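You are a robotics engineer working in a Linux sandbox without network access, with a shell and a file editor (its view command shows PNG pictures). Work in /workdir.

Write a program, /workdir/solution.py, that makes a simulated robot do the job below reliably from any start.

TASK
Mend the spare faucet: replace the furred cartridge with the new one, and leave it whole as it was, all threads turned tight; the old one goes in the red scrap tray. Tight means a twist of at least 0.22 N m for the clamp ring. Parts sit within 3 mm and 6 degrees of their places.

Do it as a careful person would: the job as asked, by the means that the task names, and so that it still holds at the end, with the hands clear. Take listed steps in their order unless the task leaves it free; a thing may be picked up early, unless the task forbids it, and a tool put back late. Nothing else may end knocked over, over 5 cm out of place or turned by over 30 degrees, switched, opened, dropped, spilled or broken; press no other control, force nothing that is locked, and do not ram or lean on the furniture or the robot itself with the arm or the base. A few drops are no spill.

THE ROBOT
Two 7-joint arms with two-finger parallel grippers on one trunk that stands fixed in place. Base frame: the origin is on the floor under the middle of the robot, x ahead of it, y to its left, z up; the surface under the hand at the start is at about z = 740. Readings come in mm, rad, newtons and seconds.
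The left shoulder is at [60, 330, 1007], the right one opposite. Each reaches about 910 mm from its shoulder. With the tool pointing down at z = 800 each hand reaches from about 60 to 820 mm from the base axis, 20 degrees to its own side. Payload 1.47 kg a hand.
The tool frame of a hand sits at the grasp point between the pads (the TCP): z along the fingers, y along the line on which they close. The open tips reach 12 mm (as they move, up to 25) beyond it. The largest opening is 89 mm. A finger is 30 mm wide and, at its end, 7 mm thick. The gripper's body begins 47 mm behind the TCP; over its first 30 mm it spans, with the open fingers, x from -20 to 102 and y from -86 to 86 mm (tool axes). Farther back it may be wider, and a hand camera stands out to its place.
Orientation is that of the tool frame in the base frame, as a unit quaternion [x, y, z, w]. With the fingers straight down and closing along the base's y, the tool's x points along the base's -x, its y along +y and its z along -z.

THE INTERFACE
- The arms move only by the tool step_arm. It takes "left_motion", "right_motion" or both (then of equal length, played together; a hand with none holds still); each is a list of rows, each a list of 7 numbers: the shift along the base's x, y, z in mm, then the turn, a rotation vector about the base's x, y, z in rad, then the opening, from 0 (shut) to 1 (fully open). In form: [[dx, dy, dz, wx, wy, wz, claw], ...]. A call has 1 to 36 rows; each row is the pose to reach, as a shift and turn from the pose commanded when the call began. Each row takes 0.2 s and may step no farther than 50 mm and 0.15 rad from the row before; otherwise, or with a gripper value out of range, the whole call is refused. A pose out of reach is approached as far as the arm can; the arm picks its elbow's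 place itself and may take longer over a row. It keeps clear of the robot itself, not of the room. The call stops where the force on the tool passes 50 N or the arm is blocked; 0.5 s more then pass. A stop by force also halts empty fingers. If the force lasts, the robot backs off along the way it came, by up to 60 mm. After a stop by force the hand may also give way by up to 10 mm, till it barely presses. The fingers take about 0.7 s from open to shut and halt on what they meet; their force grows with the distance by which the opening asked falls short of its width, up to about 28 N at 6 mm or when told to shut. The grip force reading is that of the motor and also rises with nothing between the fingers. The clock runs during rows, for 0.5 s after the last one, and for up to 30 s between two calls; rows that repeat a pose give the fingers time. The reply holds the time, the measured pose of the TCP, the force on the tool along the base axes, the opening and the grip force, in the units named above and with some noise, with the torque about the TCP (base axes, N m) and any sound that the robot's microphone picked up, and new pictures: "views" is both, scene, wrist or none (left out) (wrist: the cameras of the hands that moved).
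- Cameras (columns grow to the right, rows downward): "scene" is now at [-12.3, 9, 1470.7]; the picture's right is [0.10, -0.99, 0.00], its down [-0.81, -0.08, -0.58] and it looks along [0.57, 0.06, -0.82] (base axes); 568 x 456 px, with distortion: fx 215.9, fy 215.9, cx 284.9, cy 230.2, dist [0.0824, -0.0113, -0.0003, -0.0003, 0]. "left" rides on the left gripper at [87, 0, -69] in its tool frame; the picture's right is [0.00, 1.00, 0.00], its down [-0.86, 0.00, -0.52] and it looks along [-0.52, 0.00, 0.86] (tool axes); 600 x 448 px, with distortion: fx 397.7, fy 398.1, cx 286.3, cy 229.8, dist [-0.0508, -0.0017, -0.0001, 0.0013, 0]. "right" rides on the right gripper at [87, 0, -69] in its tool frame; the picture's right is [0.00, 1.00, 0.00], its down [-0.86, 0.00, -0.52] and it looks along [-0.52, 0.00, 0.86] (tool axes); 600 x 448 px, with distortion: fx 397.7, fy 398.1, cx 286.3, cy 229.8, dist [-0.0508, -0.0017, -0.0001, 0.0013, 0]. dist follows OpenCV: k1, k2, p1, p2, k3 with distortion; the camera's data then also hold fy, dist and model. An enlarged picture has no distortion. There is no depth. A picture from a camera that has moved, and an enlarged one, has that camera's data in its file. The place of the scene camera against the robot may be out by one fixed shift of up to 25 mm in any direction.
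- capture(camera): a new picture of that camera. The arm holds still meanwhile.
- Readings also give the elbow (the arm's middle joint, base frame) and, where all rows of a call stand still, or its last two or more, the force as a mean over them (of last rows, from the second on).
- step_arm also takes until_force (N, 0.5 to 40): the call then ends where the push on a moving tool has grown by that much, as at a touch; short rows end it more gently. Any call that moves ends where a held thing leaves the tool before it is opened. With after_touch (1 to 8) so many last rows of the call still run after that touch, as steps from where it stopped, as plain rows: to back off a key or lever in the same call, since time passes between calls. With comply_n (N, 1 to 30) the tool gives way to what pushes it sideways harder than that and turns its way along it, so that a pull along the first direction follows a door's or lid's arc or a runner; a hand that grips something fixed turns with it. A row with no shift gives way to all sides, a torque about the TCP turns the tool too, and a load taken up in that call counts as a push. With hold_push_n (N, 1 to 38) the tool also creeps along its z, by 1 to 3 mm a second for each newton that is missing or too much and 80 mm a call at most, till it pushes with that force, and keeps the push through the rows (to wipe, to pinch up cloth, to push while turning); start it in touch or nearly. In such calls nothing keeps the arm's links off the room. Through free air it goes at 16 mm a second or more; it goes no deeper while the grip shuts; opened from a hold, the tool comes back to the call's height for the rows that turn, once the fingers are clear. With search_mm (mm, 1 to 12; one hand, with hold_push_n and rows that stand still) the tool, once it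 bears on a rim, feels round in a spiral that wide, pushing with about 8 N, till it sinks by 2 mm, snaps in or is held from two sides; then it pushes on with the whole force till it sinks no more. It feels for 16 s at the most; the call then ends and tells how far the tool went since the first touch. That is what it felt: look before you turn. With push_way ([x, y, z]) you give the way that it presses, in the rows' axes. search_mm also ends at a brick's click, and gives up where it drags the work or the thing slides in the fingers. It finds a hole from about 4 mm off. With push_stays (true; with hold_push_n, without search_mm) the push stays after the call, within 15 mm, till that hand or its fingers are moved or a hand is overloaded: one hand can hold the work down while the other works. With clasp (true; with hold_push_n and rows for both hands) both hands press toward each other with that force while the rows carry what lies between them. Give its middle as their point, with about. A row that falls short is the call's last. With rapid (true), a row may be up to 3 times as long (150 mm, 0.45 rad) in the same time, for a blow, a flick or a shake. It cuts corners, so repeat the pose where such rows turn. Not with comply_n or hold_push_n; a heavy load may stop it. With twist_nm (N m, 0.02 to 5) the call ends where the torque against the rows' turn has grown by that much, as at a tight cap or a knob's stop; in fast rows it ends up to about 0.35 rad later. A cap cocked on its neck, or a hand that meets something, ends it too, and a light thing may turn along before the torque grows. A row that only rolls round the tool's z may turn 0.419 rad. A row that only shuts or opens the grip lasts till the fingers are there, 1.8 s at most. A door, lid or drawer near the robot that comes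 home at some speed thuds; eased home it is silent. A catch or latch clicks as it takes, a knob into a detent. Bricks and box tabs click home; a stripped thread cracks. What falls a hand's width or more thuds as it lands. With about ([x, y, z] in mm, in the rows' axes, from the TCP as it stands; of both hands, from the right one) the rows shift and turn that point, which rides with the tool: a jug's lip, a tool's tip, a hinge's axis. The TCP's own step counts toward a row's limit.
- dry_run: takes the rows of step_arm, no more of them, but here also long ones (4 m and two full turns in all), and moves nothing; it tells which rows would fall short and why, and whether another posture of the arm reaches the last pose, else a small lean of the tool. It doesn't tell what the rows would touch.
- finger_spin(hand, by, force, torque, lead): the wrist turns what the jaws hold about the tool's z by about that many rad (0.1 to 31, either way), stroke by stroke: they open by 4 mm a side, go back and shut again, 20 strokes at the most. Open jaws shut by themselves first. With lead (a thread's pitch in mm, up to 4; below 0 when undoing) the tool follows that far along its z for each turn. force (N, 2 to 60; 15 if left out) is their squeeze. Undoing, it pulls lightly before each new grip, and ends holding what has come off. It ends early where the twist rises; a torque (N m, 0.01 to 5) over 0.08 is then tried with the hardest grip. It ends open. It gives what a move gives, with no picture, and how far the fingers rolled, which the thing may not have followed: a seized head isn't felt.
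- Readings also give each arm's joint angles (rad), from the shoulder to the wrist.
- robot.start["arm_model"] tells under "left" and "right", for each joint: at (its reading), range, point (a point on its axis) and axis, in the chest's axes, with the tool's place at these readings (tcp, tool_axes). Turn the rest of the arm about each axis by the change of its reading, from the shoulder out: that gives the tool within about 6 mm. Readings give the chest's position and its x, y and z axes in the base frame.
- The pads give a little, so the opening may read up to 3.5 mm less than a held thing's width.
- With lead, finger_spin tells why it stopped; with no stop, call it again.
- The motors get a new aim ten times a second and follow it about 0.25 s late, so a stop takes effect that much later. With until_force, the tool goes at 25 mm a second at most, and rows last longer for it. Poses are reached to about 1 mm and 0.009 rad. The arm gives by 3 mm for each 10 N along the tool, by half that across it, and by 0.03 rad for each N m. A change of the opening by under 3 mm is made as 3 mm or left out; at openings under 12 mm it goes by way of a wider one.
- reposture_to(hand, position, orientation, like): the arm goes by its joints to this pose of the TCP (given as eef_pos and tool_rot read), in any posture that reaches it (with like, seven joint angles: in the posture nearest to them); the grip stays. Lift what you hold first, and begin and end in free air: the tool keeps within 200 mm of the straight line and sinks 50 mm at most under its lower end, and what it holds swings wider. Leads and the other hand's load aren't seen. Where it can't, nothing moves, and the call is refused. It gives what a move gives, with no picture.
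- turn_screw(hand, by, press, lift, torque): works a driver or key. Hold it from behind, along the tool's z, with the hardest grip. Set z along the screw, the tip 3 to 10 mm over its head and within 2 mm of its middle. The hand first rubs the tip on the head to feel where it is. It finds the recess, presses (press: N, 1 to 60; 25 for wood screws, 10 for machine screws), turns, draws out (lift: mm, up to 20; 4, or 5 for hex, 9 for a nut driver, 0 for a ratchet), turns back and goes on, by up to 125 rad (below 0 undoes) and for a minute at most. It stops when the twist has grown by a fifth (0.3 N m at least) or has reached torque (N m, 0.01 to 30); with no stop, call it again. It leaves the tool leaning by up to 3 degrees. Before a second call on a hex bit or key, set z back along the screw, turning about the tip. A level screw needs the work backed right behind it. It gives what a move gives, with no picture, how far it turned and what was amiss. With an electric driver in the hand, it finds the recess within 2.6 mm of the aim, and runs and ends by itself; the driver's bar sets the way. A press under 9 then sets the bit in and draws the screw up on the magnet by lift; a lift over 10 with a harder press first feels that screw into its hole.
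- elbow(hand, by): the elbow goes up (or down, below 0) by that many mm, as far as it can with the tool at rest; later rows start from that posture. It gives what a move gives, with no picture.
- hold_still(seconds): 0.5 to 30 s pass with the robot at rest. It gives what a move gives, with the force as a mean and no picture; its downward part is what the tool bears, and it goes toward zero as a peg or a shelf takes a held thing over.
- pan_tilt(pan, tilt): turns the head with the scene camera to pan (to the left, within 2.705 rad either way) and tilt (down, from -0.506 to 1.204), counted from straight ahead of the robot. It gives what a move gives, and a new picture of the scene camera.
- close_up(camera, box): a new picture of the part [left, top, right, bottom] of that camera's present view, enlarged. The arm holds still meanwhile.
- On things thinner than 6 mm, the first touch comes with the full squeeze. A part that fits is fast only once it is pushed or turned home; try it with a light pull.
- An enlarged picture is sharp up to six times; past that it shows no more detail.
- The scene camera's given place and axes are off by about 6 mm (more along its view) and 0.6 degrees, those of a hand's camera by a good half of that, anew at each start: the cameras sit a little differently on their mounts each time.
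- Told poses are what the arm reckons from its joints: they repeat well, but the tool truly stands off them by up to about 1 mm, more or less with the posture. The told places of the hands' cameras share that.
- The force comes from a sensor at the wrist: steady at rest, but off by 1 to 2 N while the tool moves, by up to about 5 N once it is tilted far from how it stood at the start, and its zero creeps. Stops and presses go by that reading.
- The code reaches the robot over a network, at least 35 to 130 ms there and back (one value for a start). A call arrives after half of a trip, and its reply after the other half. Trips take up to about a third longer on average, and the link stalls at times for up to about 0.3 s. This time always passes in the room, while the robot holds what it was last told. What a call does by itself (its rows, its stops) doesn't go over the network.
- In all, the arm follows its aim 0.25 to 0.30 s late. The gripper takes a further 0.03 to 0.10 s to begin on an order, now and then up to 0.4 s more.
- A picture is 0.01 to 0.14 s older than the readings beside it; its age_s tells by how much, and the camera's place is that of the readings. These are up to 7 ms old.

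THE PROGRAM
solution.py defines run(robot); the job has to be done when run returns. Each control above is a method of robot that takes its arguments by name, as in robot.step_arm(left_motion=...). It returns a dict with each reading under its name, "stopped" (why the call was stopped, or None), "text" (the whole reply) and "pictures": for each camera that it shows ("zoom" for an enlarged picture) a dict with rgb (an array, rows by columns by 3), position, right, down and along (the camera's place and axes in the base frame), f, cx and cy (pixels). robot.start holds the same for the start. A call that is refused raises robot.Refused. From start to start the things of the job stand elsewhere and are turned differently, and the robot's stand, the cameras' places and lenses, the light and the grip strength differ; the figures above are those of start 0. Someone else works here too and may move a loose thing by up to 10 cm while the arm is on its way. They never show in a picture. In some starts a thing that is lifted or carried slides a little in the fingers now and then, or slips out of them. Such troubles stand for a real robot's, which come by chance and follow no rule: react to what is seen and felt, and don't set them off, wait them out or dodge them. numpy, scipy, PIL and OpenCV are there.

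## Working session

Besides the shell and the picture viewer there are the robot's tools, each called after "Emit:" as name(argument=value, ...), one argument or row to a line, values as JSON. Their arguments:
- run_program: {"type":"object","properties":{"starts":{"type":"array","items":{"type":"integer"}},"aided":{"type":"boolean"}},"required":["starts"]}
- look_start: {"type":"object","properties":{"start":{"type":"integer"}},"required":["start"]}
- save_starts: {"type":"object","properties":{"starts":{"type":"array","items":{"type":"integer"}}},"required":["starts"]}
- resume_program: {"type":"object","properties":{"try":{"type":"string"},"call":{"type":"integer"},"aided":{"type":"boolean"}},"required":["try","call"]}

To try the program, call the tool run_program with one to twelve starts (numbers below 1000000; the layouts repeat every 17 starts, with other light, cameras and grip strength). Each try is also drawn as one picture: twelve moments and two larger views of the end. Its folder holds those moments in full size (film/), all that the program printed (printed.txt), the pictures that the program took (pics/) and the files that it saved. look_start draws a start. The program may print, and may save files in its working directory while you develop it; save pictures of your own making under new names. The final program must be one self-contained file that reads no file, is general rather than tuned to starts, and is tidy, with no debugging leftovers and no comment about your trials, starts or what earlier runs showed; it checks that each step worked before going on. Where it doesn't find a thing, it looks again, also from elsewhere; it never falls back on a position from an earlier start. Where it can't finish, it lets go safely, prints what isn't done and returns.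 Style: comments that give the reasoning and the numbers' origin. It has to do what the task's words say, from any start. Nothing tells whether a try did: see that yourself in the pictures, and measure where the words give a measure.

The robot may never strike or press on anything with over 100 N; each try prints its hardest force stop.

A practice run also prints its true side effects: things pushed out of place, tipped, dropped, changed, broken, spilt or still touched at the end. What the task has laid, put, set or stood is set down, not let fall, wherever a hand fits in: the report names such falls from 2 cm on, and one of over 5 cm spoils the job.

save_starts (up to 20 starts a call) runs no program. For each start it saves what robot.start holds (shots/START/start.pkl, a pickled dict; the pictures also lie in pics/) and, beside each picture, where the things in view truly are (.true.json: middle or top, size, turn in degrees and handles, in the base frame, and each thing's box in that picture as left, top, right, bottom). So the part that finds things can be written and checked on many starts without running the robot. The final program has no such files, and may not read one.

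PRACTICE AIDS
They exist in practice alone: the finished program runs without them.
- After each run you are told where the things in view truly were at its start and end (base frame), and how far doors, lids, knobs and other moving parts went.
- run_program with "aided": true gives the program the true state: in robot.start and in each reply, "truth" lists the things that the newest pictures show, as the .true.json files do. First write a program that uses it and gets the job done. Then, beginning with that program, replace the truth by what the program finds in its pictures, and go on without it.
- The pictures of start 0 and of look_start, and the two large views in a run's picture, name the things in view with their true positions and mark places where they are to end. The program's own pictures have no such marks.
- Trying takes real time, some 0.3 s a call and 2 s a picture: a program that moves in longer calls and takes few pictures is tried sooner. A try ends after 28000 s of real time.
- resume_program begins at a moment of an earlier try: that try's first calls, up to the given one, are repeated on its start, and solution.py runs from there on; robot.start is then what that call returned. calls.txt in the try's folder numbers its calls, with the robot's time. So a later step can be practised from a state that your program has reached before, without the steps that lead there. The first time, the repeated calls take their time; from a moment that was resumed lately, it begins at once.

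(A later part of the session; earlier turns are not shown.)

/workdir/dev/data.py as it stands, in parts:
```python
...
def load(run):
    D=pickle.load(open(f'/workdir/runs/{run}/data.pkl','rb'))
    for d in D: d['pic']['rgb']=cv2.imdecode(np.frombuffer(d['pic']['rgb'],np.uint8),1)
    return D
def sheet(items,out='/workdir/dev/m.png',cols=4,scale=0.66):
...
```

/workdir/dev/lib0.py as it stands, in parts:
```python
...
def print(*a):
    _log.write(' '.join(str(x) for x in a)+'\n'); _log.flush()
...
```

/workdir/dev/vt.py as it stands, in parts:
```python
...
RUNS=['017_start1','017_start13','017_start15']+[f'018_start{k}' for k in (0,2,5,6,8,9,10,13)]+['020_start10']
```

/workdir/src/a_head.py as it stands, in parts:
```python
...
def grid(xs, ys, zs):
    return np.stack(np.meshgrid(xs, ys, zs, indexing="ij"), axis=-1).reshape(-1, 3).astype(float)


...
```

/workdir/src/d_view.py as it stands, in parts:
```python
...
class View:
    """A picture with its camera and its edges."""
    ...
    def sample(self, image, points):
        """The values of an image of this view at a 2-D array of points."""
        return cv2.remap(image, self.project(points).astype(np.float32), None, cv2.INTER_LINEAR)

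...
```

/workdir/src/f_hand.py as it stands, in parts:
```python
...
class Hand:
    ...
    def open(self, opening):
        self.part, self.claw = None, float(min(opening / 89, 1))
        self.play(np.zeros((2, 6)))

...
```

```bash
cd /workdir/dev; cat lib0.py c1.py
```

```text
import numpy as np, cv2
from scipy.spatial.transform import Rotation as Rot
np.set_printoptions(precision=2, suppress=True, linewidth=160)
_log=open('log.txt','w')
def print(*a):
    _log.write(' '.join(str(x) for x in a)+'\n'); _log.flush()
DOWN = np.diag([-1.0, 1.0, -1.0])
def rz(a): return Rot.from_rotvec([0,0,a]).as_matrix()
def pose(heading, lean=0.0):
    return rz(heading) @ Rot.from_rotvec([0,-lean,0]).as_matrix() @ DOWN
class Rig:
    def __init__(s, robot):
        s.robot=robot; s.now=robot.start; s.truth={}; s.note(robot.start)
    def note(s, r):
        for t in r.get('truth',[]) or []: s.truth[t['name']]=t
        if 'left_eef_pos' in r: s.now=r
        return r
    def tell(s,*names):
        for n in names:
            t=s.truth.get(n)
            if t: print('   TRUTH',n,t['centre'],'yaw',t['yaw'],'tilt',t['tilt'],t['foot_top_z'])
class Hand:
    def __init__(s, rig, side):
        s.rig=rig; s.side=side; s.claw=1.0 if s.width>85 or rig.now[side+'_grip_force']<3 and False else (0.0 if rig.now[side+'_grip_force']>8 else min(1,s.width/89))
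    @property
    def p(s): return np.array(s.rig.now[s.side+'_eef_pos'],float)
    @property
    def R(s): return Rot.from_quat(s.rig.now[s.side+'_tool_rot']).as_matrix()
    @property
    def width(s): return s.rig.now[s.side+'_gripper_width']
    @property
    def force(s): return np.array(s.rig.now[s.side+'_ft_force'])
    def show(s, tag=''):
        n=s.rig.now; R=s.R
        extra=[l for l in n['text'].split('\n') if not l.startswith(('left_','right_','time','chest','head','truth','left joints allow','right joints allow','stopped'))]
        print(f"{tag:14s} t={n['time']:.1f} {s.side[0]} p={s.p} hd={np.degrees(np.arctan2(-R[0,1],R[1,1])):.1f} z={R[:2,2]*57.3} F={s.force} T={n[s.side+'_torque']} w={s.width} g={n[s.side+'_grip_force']} q7={n[s.side+'_joint angles'][6]} stop={(n['stopped'] or '')[:70]} {extra}")
    def rows(s, rows, **kw):
        r=s.rig.note(s.rig.robot.step_arm(**{s.side+'_motion':[[float(v) for v in row] for row in rows]}, **kw))
        s.claw=rows[-1][6]
        return r
    def go(s, p=None, R=None, claw=None, step=40, astep=0.14, hold=0, **kw):
        d=np.zeros(3) if p is None else np.array(p,float)-s.p
        w=np.zeros(3) if R is None else Rot.from_matrix(R@s.R.T).as_rotvec()
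        return s.by(d,w,claw,step,astep,hold,**kw)
    def by(s,d,w=(0,0,0),claw=None,step=40,astep=0.14,hold=0,**kw):
        d=np.array(d,float); w=np.array(w,float)
        c=s.claw if claw is None else claw
        n=max(1,int(np.ceil(max(np.linalg.norm(d)/step,np.linalg.norm(w)/astep))))
        rows=[[*(d*k/n),*(w*k/n),c] for k in range(1,n+1)]
        rows+= [rows[-1]]*hold
        return s.rows(rows,**kw)
    def grip(s, claw, n=3):
        return s.rows([[0,0,0,0,0,0,claw]]*n)
    def snap(s):
        return s.rig.note(s.rig.robot.capture(camera=s.side))['pictures'][s.side]
    def zoom(s, X, half):
        R=s.R; c=s.p+R@np.array([87,0,-69.]); al=R@np.array([-.517,0,.856]); dn=R@np.array([-.856,0,-.517]); rt=R[:,1]
        v=np.array(X)-c; z=v@al; u0=286.3+397.7*(v@rt)/z; v0=229.8+398*(v@dn)/z; h=half*398/z
        box=[max(0,u0-h*4/3),max(0,v0-h),min(600,u0+h*4/3),min(448,v0+h)]
        return s.rig.note(s.rig.robot.close_up(camera=s.side,box=[int(round(b)) for b in box]))['pictures']['zoom']
import pickle
def run(robot):
    g=Rig(robot); r=Hand(g,'right'); l=Hand(g,'left'); data=[]
    def keep(tag,pic,h=r):
        q=dict(pic); q['rgb']=cv2.imencode('.png',pic['rgb'])[1].tobytes()
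        data.append(dict(tag=tag,pic=q,p=h.p,R=h.R,w=h.width,truth=dict(g.truth)))
    def brief(tag,name,h=r):
        n=g.now; t=g.truth.get(name,{'centre':0,'yaw':0,'tilt':0,'foot_top_z':0})
        print(f"{tag} {name} t={n['time']:.0f} p={h.p} F={h.force} w={h.width} el={n[h.side+'_elbow'][2]} | {t['centre']} {t['foot_top_z']} {t['yaw']} {t['tilt']}", (n['stopped'] or '')[30:70], [x for x in n['text'].split('\n') if x.startswith('heard')] or '')
    def axis(name):
        t=g.truth[name]; c=np.array(t['centre'],float); a=np.radians(t['yaw'])
        k={'faucet lever':33,'spare faucet':35}.get(name,0)
        return c[:2]-k*np.array([np.cos(a),np.sin(a)])
    H=np.radians(-90); V=np.array([0,-1.])
    def hover(tag,xy,top,h=r,head=H,wide=True):
        h.go([*xy,top+60],pose(head),step=45)
        if wide: keep(tag+'_wide',h.snap(),h)
        keep(tag,h.zoom([*xy,top-15],42),h)
    def held(tag,name,z):
        keep(tag,r.zoom(r.p+[0,0,z],48)); brief(tag,name)
    def pick(name,tag,top,z,claw,head=H,lift=960):
        for k in range(4):
            xy=axis(name); r.go([*r.p[:2],max(r.p[2],950)]); r.go([*xy,955],pose(head),claw=1); hover(tag,xy,top,head=head)
            if np.linalg.norm(axis(name)-xy)>3: print('MOVED',name,axis(name)-xy); continue
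            if g.truth[name]['tilt']>5: raise RuntimeError('tilted '+name)
            r.go([*xy,z],claw=claw/89,step=25); r.grip(0,3); held(tag+'_grip',name,-15)
            r.go([*xy,lift],step=6); st=g.now['stopped']; held(tag+'_held',name,-15); inhand(name,z-(g.truth[name].get('z0',0)))
            if r.width>5: return
            print('SLIPPED',name,'from z',z,'at',r.p,st); g.note(robot.hold_still(seconds=1)); r.go([*r.p[:2],1000],claw=1); keep('slipped',r.snap()); brief('LANDED',name)
        raise RuntimeError('no pick')
    def inhand(name,z=0):
        t=g.truth[name]; print('INHAND',name,np.array([*axis(name),t['foot_top_z'][0]])-r.p,t['tilt'])
    def park(name,xy,z,claw):
        r.go([*xy,r.p[2]],pose(H),step=20); print('carry',g.now['stopped']); r.go([*xy,z+22],step=20); print('carry',g.now['stopped']); r.by([0,0,-32],step=2,until_force=3); r.snap(); brief('set',name)
        if r.width<5: raise RuntimeError('lost '+name)
        r.grip(claw/89); r.go([*xy,950])
    def put(name,tag,z,claw,head=H):
        P=axis('spare faucet'); r.go([*(P+35*V),955],pose(head),step=20); print('carry',g.now['stopped']); keep(tag+'_over_wide',r.snap()); P=axis('spare faucet')
        keep(tag+'_over',r.zoom([*P,845],42)); r.go([*P,955]); held(tag+'_held2',name,-15); inhand(name)
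        if r.width<5: raise RuntimeError('lost '+name)
        r.go([*P,z+62]); r.by([0,0,-68],step=2,until_force=4); held(tag+'_in',name,-15)
    def press(name,w,z):
        P=axis('spare faucet'); r.go([*P,z+6]); r.grip(w/89); r.go([*P,z+6]); r.by([0,0,-10],step=1,until_force=4); brief('tips',name)
        for f in (26,32):
            r.rows([[0,0,0,0,0,0,w/89]]*10,hold_push_n=f); heard='snap' in g.now['text']; brief(f'press {f}',name)
            if heard: break
        r.go([*P,955],claw=None); r.grip(1)
    def roll(q): r.by([0,0,0],[0,0,g.now['right_joint angles'][6]-q],astep=0.4)
    try:
        l.go([330,480,1080],pose(0.5)); r.go([330,-480,1080],pose(-0.5))
        keep('scene',g.note(robot.capture(camera='scene'))['pictures']['scene'])
        P=axis('spare faucet'); Y=np.radians(g.truth['spare faucet']['yaw'])
        r.go([P[0]-40,P[1]-40,1080],pose(H)); keep('high',r.snap()); P=axis('spare faucet')
        for hd,dz,fw,sd in ((-90,60,0,0),(-90,150,-20,50),(-20,60,25,-30),(-20,130,0,0),(-150,60,25,30),(-210,130,-30,-40),(-270,55,0,0),(-270,150,25,40)):
            a=np.radians(hd); o=fw*np.array([np.cos(a),np.sin(a)])+sd*np.array([-np.sin(a),np.cos(a)])
            d=np.array([*(P+o),892+dz])-r.p; cur=getattr(r,'hd',H); r.by(d,[0,0,a-cur],astep=0.14); r.hd=a
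            keep('cal',r.zoom([*P,892],30))
        r.by([0,0,0],[0,0,np.pi],astep=0.4)
        S={'faucet lever':P+[-150,-10],'dome cover':P+[-140,85],'clamp ring':P+[-60,150],'furred cartridge':P+[-150,170]}
        pick('faucet lever','lever_on',892,891,60,head=Y); park('faucet lever',S['faucet lever'],767,60)
        pick('dome cover','dome_on',859,852.5,75); park('dome cover',S['dome cover'],765,75)
        P=axis('spare faucet'); r.go([*P,950],claw=1); hover('ring_on',P,862)
        r.go([*P,855],claw=64/89,step=25)
        for stroke in range(5):
            roll(2.4); r.go([*P,855]); r.grip(0,3); r.by([0,0,1.2],[0,0,4.9],astep=0.3,twist_nm=0.9)
            if stroke>=3:
                r.by([0,0,8],step=1,until_force=5)
                if not g.now['stopped']: break
            r.grip(64/89)
        r.go([*P,950],step=6); print('carry',g.now['stopped']); roll(-1.1); held('ring_on_held','clamp ring',-15); inhand('clamp ring'); park('clamp ring',S['clamp ring'],765,68)
        pick('furred cartridge','old_on',870,869,50); park('furred cartridge',S['furred cartridge'],803,50)
        hover('old_table',axis('furred cartridge'),810); r.go([*r.p[:2],950]); r.go([*axis('spare faucet'),950]); hover('bore',axis('spare faucet'),850)
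        r.go([P[0]-130,P[1]+40,1020]); keep('parts_high',r.snap())
        r.go([400,-400,1020]); keep('scene2',g.note(robot.capture(camera='scene'))['pictures']['scene'])
        C=axis('furred cartridge'); HL=np.radians(90)
        l.go([*C,980],pose(HL)); hover('old_left',C,810,h=l,head=HL); C=axis('furred cartridge')
        l.go([*C,803],claw=55/89); l.grip(0,3); l.go([*C,870],step=6); print('carry',g.now['stopped']); T=np.array(g.truth['scrap tray']['top'][:2])
        l.go([*T,870],step=30); keep('tray',l.snap(),l); l.go([*T,830]); l.by([0,0,-32],step=2,until_force=3); l.grip(55/89); l.go([*T,950]); keep('tray_after',l.snap(),l); brief('scrap','furred cartridge',l)
        l.go([330,480,1080])
        pick('new cartridge','new_tray',815,807,55); put('new cartridge','new',869,50); r.grip(50/89); hover('new_on',axis('spare faucet'),870,wide=False)
        pick('clamp ring','ring_table',760,765,68); put('clamp ring','ring',859,64)
        P=axis('spare faucet'); turns=0
        for stroke in range(7):
            a=min(4.9,2.5-g.now['right_joint angles'][6]); q0=g.now['right_joint angles'][6]
            r.by([0,0,-1.5*a/6.283-(1 if stroke==0 else 0)],[0,0,-a],astep=0.2,twist_nm=0.15); turns+=(g.now['right_joint angles'][6]-q0)/6.283
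            if g.now['stopped']: break
            r.grip(64/89); roll(-2.4); r.go([*P,855]); r.grip(0,3)
        tz=[]
        for k in range(12):
            r.by([0,0,0],[0,0,-0.04]); tz.append(g.now['right_torque'][2])
            if sum(t>0.38 for t in tz)>=2: break
        print('turns',turns,'tz',tz)
        r.grip(64/89); r.go([*P,950],claw=None); roll(-1.1); hover('ring_new',P,862,wide=False); brief('tight','clamp ring')
        pick('dome cover','dome_table',771,765,75); put('dome cover','dome',854,75); r.grip(75/89); press('dome cover',31,885); hover('dome_new',axis('spare faucet'),859,wide=False)
        pick('faucet lever','lever_table',768,767,60,head=np.radians(g.truth['faucet lever']['yaw'])); put('faucet lever','lever',892,60,head=np.radians(g.truth['spare faucet']['yaw'])); r.grip(60/89); press('faucet lever',0,918)
        hover('lever_new',axis('spare faucet'),892); brief('end','faucet lever')
    except Exception as e:
        print('EXC',repr(e))
        r.go([*r.p[:2],1020]); keep('fail',r.snap())
    pickle.dump(data,open('data.pkl','wb'))
```

```bash
cd /workdir/dev; cat h2.py vt.py data.py t6.py t7.py last.sh mont.py top.py; nproc; free -g
```

```text
import pickle
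def rx(a): return Rot.from_rotvec([a,0,0]).as_matrix()
def run(robot):
    g=Rig(robot); r=Hand(g,'right'); l=Hand(g,'left'); data=[]
    rad=np.radians
    def keep(tag,pic,h=r):
        q=dict(pic); q['rgb']=cv2.imencode('.png',pic['rgb'])[1].tobytes()
        data.append(dict(tag=tag,pic=q,p=h.p,R=h.R,w=h.width,truth=dict(g.truth),side=h.side,other=(r.p,r.R,l.p,l.R)))
    def brief(tag,name,h=r):
        n=g.now; t=g.truth.get(name,{'centre':0,'yaw':0,'tilt':0,'foot_top_z':0})
        print(f"{tag} {name} t={n['time']:.0f} p={h.p} F={h.force} w={h.width} q7={n[h.side+'_joint angles'][6]} | {t['centre']} {t['foot_top_z']} {t['yaw']} {t['tilt']}", (n['stopped'] or '')[30:70], [x for x in n['text'].split('\n') if x.startswith('heard') or 'reach' in x] or '')
    def head(h,hd):
        cur=np.arctan2(-h.R[0,1],h.R[1,1]); q7=g.now[h.side+'_joint angles'][6]*(1 if h is r else -1)
        d=(hd-cur+np.pi)%(2*np.pi)-np.pi
        d=min((d,d+2*np.pi,d-2*np.pi),key=lambda x:abs(q7-x))
        h.by([0,0,0],[0,0,d],astep=0.4)
    def axis(name):
        t=g.truth[name]; c=np.array(t['centre'],float); a=np.radians(t['yaw'])
        k={'faucet lever':33,'spare faucet':35}.get(name,0)
        return c[:2]-k*np.array([np.cos(a),np.sin(a)])
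    def views(tag,xy,z,half=45):
        for hd,dz in ((-90,75),(-200,75),(-290,120)):
            r.go([*r.p[:2],960]); r.go([*xy,960],claw=1); head(r,rad(hd)); r.go([*xy,z+dz+10]); keep(tag,r.zoom([*xy,z],half))
        r.go([*r.p[:2],960]); head(r,rad(-90))
    def take(xy,z,claw,hd):
        r.go([*r.p[:2],960]); r.go([*xy,960],claw=claw/89); head(r,hd); r.go([*xy,z+30]); r.go([*xy,z],step=5,until_force=6); r.grip(0,3); r.go([*xy,960],step=8)
    H=np.array([P0:=450,40,1010.]) 
    def over(name,hR,hL,tip,gR,gL,wR,wL):
        """gR, gL: TCP offsets from the meeting point H"""
        l.go([430,300,1020],claw=wL/89); head(l,rad(hL)); r.go(H+[0,-60,0],step=25); head(r,rad(hR))
        r.go(H+gR,rx(rad(tip))@pose(rad(hR))); brief('offer',name)
        l.go(H+gL+[0,90,0],rx(rad(-90))@pose(rad(hL))); keep('offer '+name,l.zoom(H,50),l); brief('near',name,l)
        l.go(H+gL,step=5,until_force=6); brief('around',name,l); l.grip(0,3); brief('shut',name,l); print('   right F',r.force)
        keep('both',g.note(robot.close_up(camera='scene',box=[200,130,360,260]))['pictures']['zoom'])
        r.grip(wR/89); r.by(-60*r.R[:,2],step=10,until_force=8); brief('away',name); r.go([430,-300,1020],pose(rad(hR))); head(r,rad(-90))
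        l.go(H,pose(rad(hL))); head(l,rad(90)); keep('taken '+name,l.zoom(l.p+[0,0,-15],50),l); brief('taken',name,l)
    def lay(name,xy,z,w):
        l.go([*xy,1000],step=25); l.go([*xy,z+30],step=20); l.by([0,0,-45],step=2,until_force=3); l.grip(w/89); l.go([*xy,1000]); l.snap(); brief('laid',name,l); l.go([430,400,1020])
    try:
        l.go([330,480,1080],pose(0.5)); r.go([330,-480,1080],pose(-0.5)); head(r,rad(-90))
        P=axis('spare faucet'); Y=rad(g.truth['spare faucet']['yaw']); S=P+[-60,150]
        print('P',P)
        for hd,dz,fw,sd in ((-90,60,0,0),(-90,150,-20,50),(-20,60,25,-30),(-20,130,0,0),(-150,60,25,30),(-210,130,-30,-40),(-270,55,0,0),(-270,150,25,40)):
            a=np.radians(hd); o=fw*np.array([np.cos(a),np.sin(a)])+sd*np.array([-np.sin(a),np.cos(a)])
            r.go([*(P+o),892+dz]); head(r,a); keep('cal',r.zoom([*P,892],30))
        head(r,rad(0))
        def side(tag):
            r.go([P[0]-110,P[1],1000],claw=1); head(r,rad(0)); r.go([P[0]-110,P[1],930],pose(0,rad(40))); keep(tag,r.zoom([P[0],P[1]-30,830],75)); r.go([P[0]-110,P[1],1000],pose(0))
        side('side0')
        take(P,891,60,Y); 
        r.go(H+[0,-20,0]); head(r,rad(-180)); l.go([430,300,1020],claw=1); head(l,rad(90)); l.go(H+[0,80,-25],rx(rad(-60))@pose(rad(90))); keep('lever_side',l.zoom(r.p+[-33,0,-14],50),l); l.go([430,400,1020],pose(rad(90)))
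        head(r,rad(-90)); r.go([*S,960]); r.go([*S,800]); r.by([0,0,-45],step=2,until_force=3); r.grip(60/89); r.go([*S,960]); r.snap(); brief('parked','faucet lever')
        # upright lever by its bar, face to face, gives an upside-down lever
        A=axis('faucet lever'); take(A+[0,-50],740+15+25,40,rad(90)); brief('bar','faucet lever')
        over('faucet lever',-45,225,90,np.array([0,-26.,0])+50*(rx(rad(90))@pose(rad(-45)))[:,0],np.array([0,12.,0]),40,60)
        lay('faucet lever',S,767,60); views('lever_down',S,760,60)
        side('side1')
        take(P,852.5,75,rad(-90))
        over('dome cover',-180,90,90,np.array([0,-9.,0]),np.array([0,8.,0]),75,75); S2=P+[-140,60]
        lay('dome cover',S2,765,75); views('dome_down',S2,760)
        side('side2')
    except Exception as e:
        import traceback; print('EXC',traceback.format_exc())
    pickle.dump(data,open('data.pkl','wb'))
import sys; sys.path.insert(0,'/workdir/dev')
from data import *
import glob
for f in sorted(glob.glob('/workdir/src/*.py')): exec(compile(open(f).read(),f,'exec'))
np.set_printoptions(precision=2,suppress=True,linewidth=170)
def overlay(view,shape,pose,up=1,im=None):
    if im is None:
        im=cv2.resize(view.rgb,None,fx=up,fy=up,interpolation=cv2.INTER_CUBIC).copy()
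        im=(255*(im/255.)**0.75).astype(np.uint8)
    pts,px,n=view.trace(shape,pose,2.0)
    if len(pts):
        off,w=view.match(px,n,max(0.5*view.scale(pose.p),1.5))
        for q,o,ww in zip(px,off,w):
            good=ww>0.4 and abs(o)<max(0.35*view.scale(pose.p),0.8)
            cv2.circle(im,tuple(np.round(((q+0.5)*up-0.5)*8).astype(int)),10,(0,255,0) if good else (255,0,0),-1,cv2.LINE_AA,3)
    return im
def tpose(t,k=0):
    a=t['yaw']*DEG; c=np.array(t['centre'],float)
    return Pose([*(c[:2]-k*level(a)[:2]),t['foot_top_z'][0]],turn(a*Z))
def mkview(d,corr=Pose()):
    v=View(d['pic'],corr); v.hide(Pose(d['p'],d['R'])(finger_cloud(round(d['w'])))); return v
RUNS=['017_start1','017_start13','017_start15']+[f'018_start{k}' for k in (0,2,5,6,8,9,10,13)]+['020_start10']
import pickle, cv2, numpy as np
def load(run):
    D=pickle.load(open(f'/workdir/runs/{run}/data.pkl','rb'))
    for d in D: d['pic']['rgb']=cv2.imdecode(np.frombuffer(d['pic']['rgb'],np.uint8),1)
    return D
def sheet(items,out='/workdir/dev/m.png',cols=4,scale=0.66):
    g=[]
    for name,rgb in items:
        c=np.zeros((448,600,3),np.uint8); s=min(600/rgb.shape[1],448/rgb.shape[0],1); i=cv2.resize(rgb,None,fx=s,fy=s,interpolation=cv2.INTER_AREA)[:448,:600,::-1]; c[:i.shape[0],:i.shape[1]]=i
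        c=cv2.resize(c,None,fx=scale,fy=scale,interpolation=cv2.INTER_AREA)
        cv2.putText(c,name,(3,13),0,0.45,(0,255,255),1); g.append(c)
    while len(g)%cols: g.append(g[0]*0)
    cv2.imwrite(out,np.vstack([np.hstack(g[k:k+cols]) for k in range(0,len(g),cols)]))
exec(open('/workdir/dev/vt.py').read())
C=pickle.load(open('/workdir/dev/corr.pkl','rb'))
J={'lever_table':(LEVER,'faucet lever',33),'dome_table':(DOME,'dome cover',0),'ring_table':(RING,'clamp ring',0),'new_tray':(CARTRIDGE,'new cartridge',0),'old_table':(CARTRIDGE,'furred cartridge',0)}
ALL={run:load(run) for run in RUNS[:-1]}
for tag,(shape,name,k) in J.items():
  out=[]
  for run in ALL:
    for d in ALL[run]:
        if d['tag']!=tag: continue
        v=mkview(d,Pose(*C[run])); pts,px,n=v.trace(shape,tpose(d['truth'][name],k))
        m=np.zeros(v.rgb.shape[:2],np.uint8); cv2.fillConvexPoly(m,cv2.convexHull(px.astype(np.int32)),1)
        hsv=cv2.cvtColor(cv2.GaussianBlur(v.rgb,(0,0),2),cv2.COLOR_RGB2HSV)[m>0]; sat=(hsv[:,1]>110)&(hsv[:,2]>35)
        out.append(f"{sat.mean():.2f}:{np.percentile(hsv[sat,0],[5,50,95]).astype(int) if sat.sum()>20 else ''}")
  print(tag,*out)
for s in range(17):
    d=pickle.load(open(f'shots/{s}/start.pkl','rb')); v=View(d['pictures']['scene'])
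    import json; T={t['name']:t for t in (lambda j:j if isinstance(j,list) else j['things'])(json.load(open([f'shots/{s}/pics/'+f for f in __import__('os').listdir(f'shots/{s}/pics') if 'scene' in f and 'true' in f][0])))}
    hsv=cv2.cvtColor(v.rgb,cv2.COLOR_RGB2HSV); o=[]
    for n in ('red scrap tray','new cartridge'):
        if n in T:
            u=v.project(np.array(T[n]['centre'],float)).astype(int); w=hsv[u[1]-8:u[1]+9,u[0]-8:u[0]+9].reshape(-1,3); w=w[w[:,1]>110]; o.append((len(w),np.median(w,0) if len(w) else None))
    print(s,o,[ (T[n]['centre'][:2],T[n]['yaw']) for n in ('spare faucet','faucet leaflet') if n in T])
exec(open('/workdir/dev/vt.py').read())
items=[]
for run in RUNS[:-1]:
    d=[d for d in load(run) if d['tag']=='scene'][0]
    items.append((run,d['pic']['rgb']))
sheet(items,cols=4,scale=0.75)
d=$(ls -d /workdir/runs/* | tail -1); echo $d; cat $d/log.txt | cut -c1-${1:-300}; ls $d/pics | grep png | tr '\n' ' '; tail -1 $d/calls.txt
import sys, cv2, numpy as np
out=sys.argv[1]; cols=int(sys.argv[2]); fs=sys.argv[3:]
W,H=600,448
g=[]
for f in fs:
    i=cv2.imread(f); s=min(W/i.shape[1],H/i.shape[0])
    if abs(s-1)>0.06: i=cv2.resize(i,None,fx=s,fy=s,interpolation=cv2.INTER_AREA)
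    c=np.zeros((H,W,3),np.uint8); i=i[:H,:W]; c[:i.shape[0],:i.shape[1]]=i
    cv2.putText(c,f.split('/')[-1][:-4],(4,16),cv2.FONT_HERSHEY_SIMPLEX,0.5,(0,255,255),1)
    g.append(c)
while len(g)%cols: g.append(g[0]*0)
cv2.imwrite(out,np.vstack([np.hstack(g[k:k+cols]) for k in range(0,len(g),cols)]))
import json, pickle, numpy as np, cv2
def project(pic,X):
    v=X-pic['position']; x=v@pic['right']; y=v@pic['down']; z=v@pic['along']
    z=np.where(z>1,z,1e-3); x=x/z; y=y/z
    if 'dist' in pic:
        k1,k2,p1,p2,k3=pic['dist']; r2=x*x+y*y; f=1+k1*r2+k2*r2**2+k3*r2**3
        x,y=x*f+2*p1*x*y+p2*(r2+2*x*x), y*f+p1*(r2+2*y*y)+2*p2*x*y
    return np.stack([pic['f']*x+pic['cx'],pic.get('fy',pic['f'])*y+pic['cy']],-1)
g=[]
for s in range(17):
    d=pickle.load(open(f'shots/{s}/start.pkl','rb'))
    pic=d['pictures']['scene']
    xs=np.arange(1050,150,-4.); ys=np.arange(750,-850,-4.)
    X=np.stack(np.broadcast_arrays(xs[:,None],ys[None,:],740.),-1)
    uv=project(pic,X).astype(np.float32)
    im=cv2.remap(pic['rgb'][:,:,::-1].copy(),uv[...,0],uv[...,1],cv2.INTER_LINEAR)
    for x in range(200,1050,100): cv2.line(im,(0,(1050-x)//4),(10,(1050-x)//4),(0,255,255),1)
    cv2.circle(im,((750+330)//4,(1050-60)//4),712//4,(0,255,0),1)
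    cv2.circle(im,((750-330)//4,(1050-60)//4),712//4,(255,255,0),1)
    cv2.putText(im,str(s),(14,14),0,0.5,(0,255,255))
    g.append(im)
while len(g)%4: g.append(g[0]*0)
cv2.imwrite('dev/m.png',np.vstack([np.hstack(g[k:k+4]) for k in range(0,len(g),4)]))
2
               total        used        free      shared  buff/cache   available
Mem:               3           0           3           0           0           3
Swap:              0           0           0
```

View /workdir/start0/pics/000_scene.png

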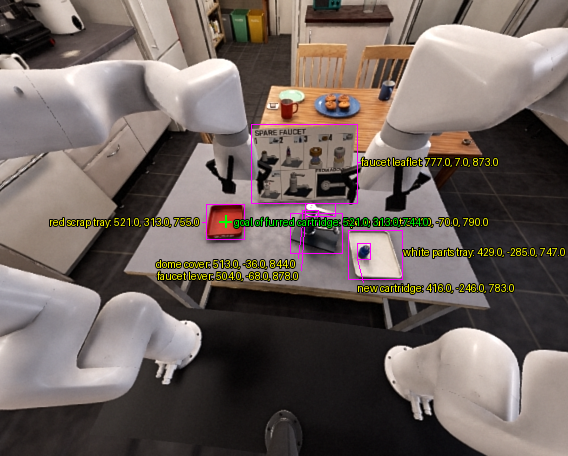

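```bash
cd /workdir; cat > dev/t8.py <<'EOF'
exec(open('/workdir/dev/vt.py').read())
g=[]
for run in RUNS[:-1]:
    d=[d for d in load(run) if d['tag']=='scene'][0]
    v=View(d['pic'])
    G=grid(np.arange(1050,150,-4.),np.arange(800,-800,-4.),[740]).reshape(225,400,3)
    im=v.sample(v.rgb,G)[:,:,::-1].copy()
    for n,t in d['truth'].items():
        c=t.get('centre',t.get('top')); cv2.circle(im,(int((800-c[1])/4),int((1050-c[0])/4)),2,(0,255,0),-1)
    cv2.putText(im,run,(4,14),0,0.5,(0,255,255)); g.append(im)
while len(g)%4: g.append(g[0]*0)
cv2.imwrite('dev/m.png',np.vstack([np.hstack(g[k:k+4]) for k in range(0,len(g),4)]))
print({k:{a:b for a,b in t.items() if a!='box'} for k,t in d['truth'].items()})
EOF
python3 dev/t8.py
```

```text
{'spare faucet': {'name': 'spare faucet', 'centre': [677.0, -117.0, 790.0], 'size': [180.0, 140.0, 100.0], 'yaw': -89.0, 'tilt': 0, 'foot_top_z': [740.0, 840.0]}, 'new cartridge': {'name': 'new cartridge', 'centre': [567.0, -294.0, 783.0], 'size': [35.0, 35.0, 78.0], 'yaw': -87.0, 'tilt': 0, 'foot_top_z': [744.0, 822.0]}, 'dome cover': {'name': 'dome cover', 'centre': [677.0, -82.0, 844.0], 'size': [54.0, 54.0, 31.0], 'yaw': -89.0, 'tilt': 0, 'foot_top_z': [828.0, 859.0]}, 'faucet lever': {'name': 'faucet lever', 'centre': [677.0, -115.0, 878.0], 'size': [104.0, 38.0, 28.0], 'yaw': -89.0, 'tilt': 0, 'foot_top_z': [864.0, 892.0]}, 'scrap tray': {'name': 'scrap tray', 'top': [682.0, 264.0, 744.0], 'size': [134.0, 154.0], 'yaw': -90.0}, 'white parts tray': {'name': 'white parts tray', 'centre': [579.0, -333.0, 747.0], 'size': [160.0, 200.0, 14.0], 'yaw': -87.0, 'tilt': 0, 'foot_top_z': [740.0, 754.0]}}
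```

View /workdir/dev/m.png

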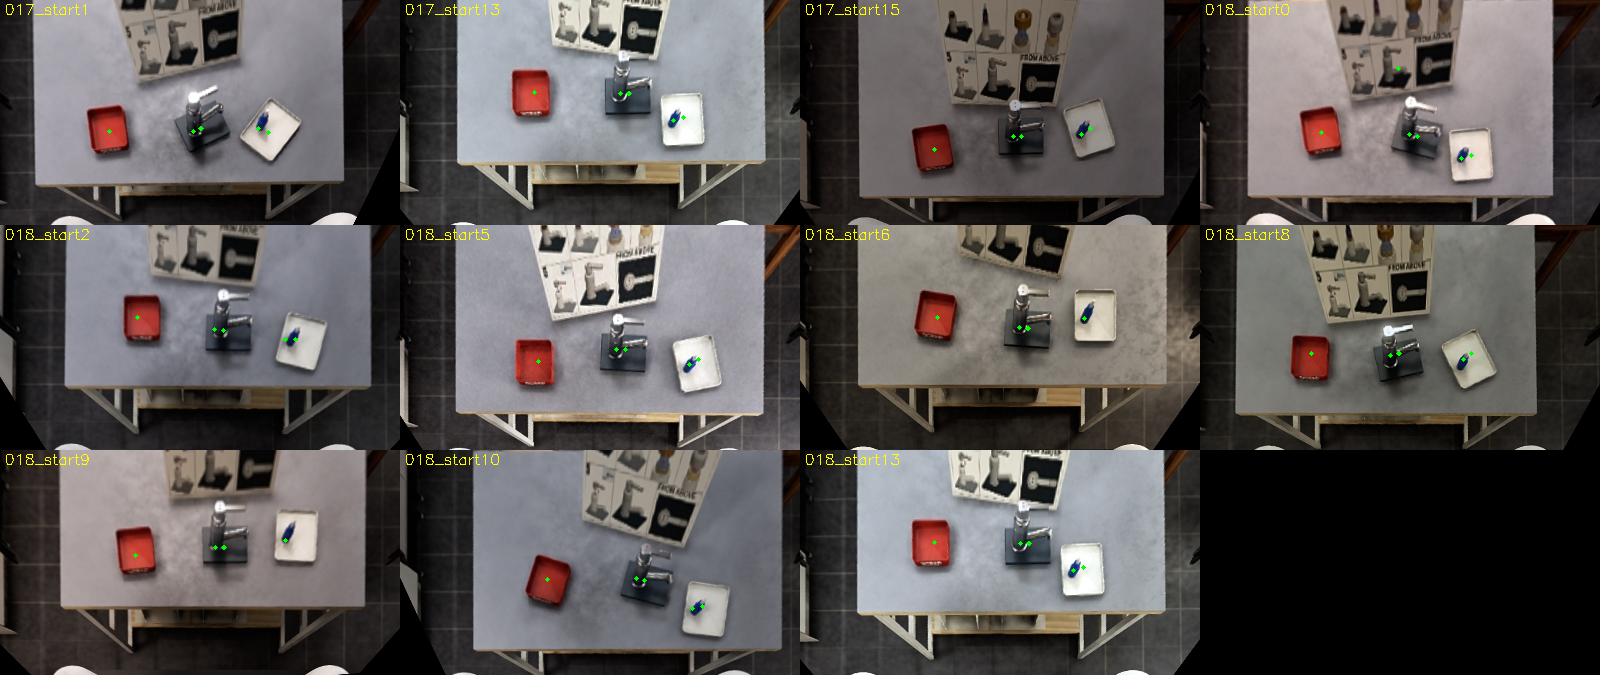

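```bash
cd /workdir; ls runs/001_start0/pics runs/003_start0/pics | head -40; cat > dev/t9.py <<'EOF'
exec(open('/workdir/dev/vt.py').read())
D=load('018_start5')
items=[(d['tag'],d['pic']['rgb']) for d in D if d['tag'] in ('new_tray','old_on','bore','new_on','old_table','tray')]
sheet(items,cols=3,scale=0.9)
EOF
python3 dev/t9.py
```

```text
runs/001_start0/pics:
000_left.json
000_left.png
000_right.json
000_right.png
000_scene.json
000_scene.png
001_zoom.json
001_zoom.png
002_zoom.json
002_zoom.png
003_zoom.json
003_zoom.png
004_zoom.json
004_zoom.png
005_zoom.json
005_zoom.png
006_zoom.json
006_zoom.png
007_zoom.json
007_zoom.png
008_zoom.json
008_zoom.png

runs/003_start0/pics:
000_left.json
000_left.png
000_right.json
000_right.png
000_scene.json
000_scene.png
053_left.json
053_left.png
054_zoom.json
054_zoom.png
057_right.json
057_right.png
059_right.json
059_right.png
061_right.json
```

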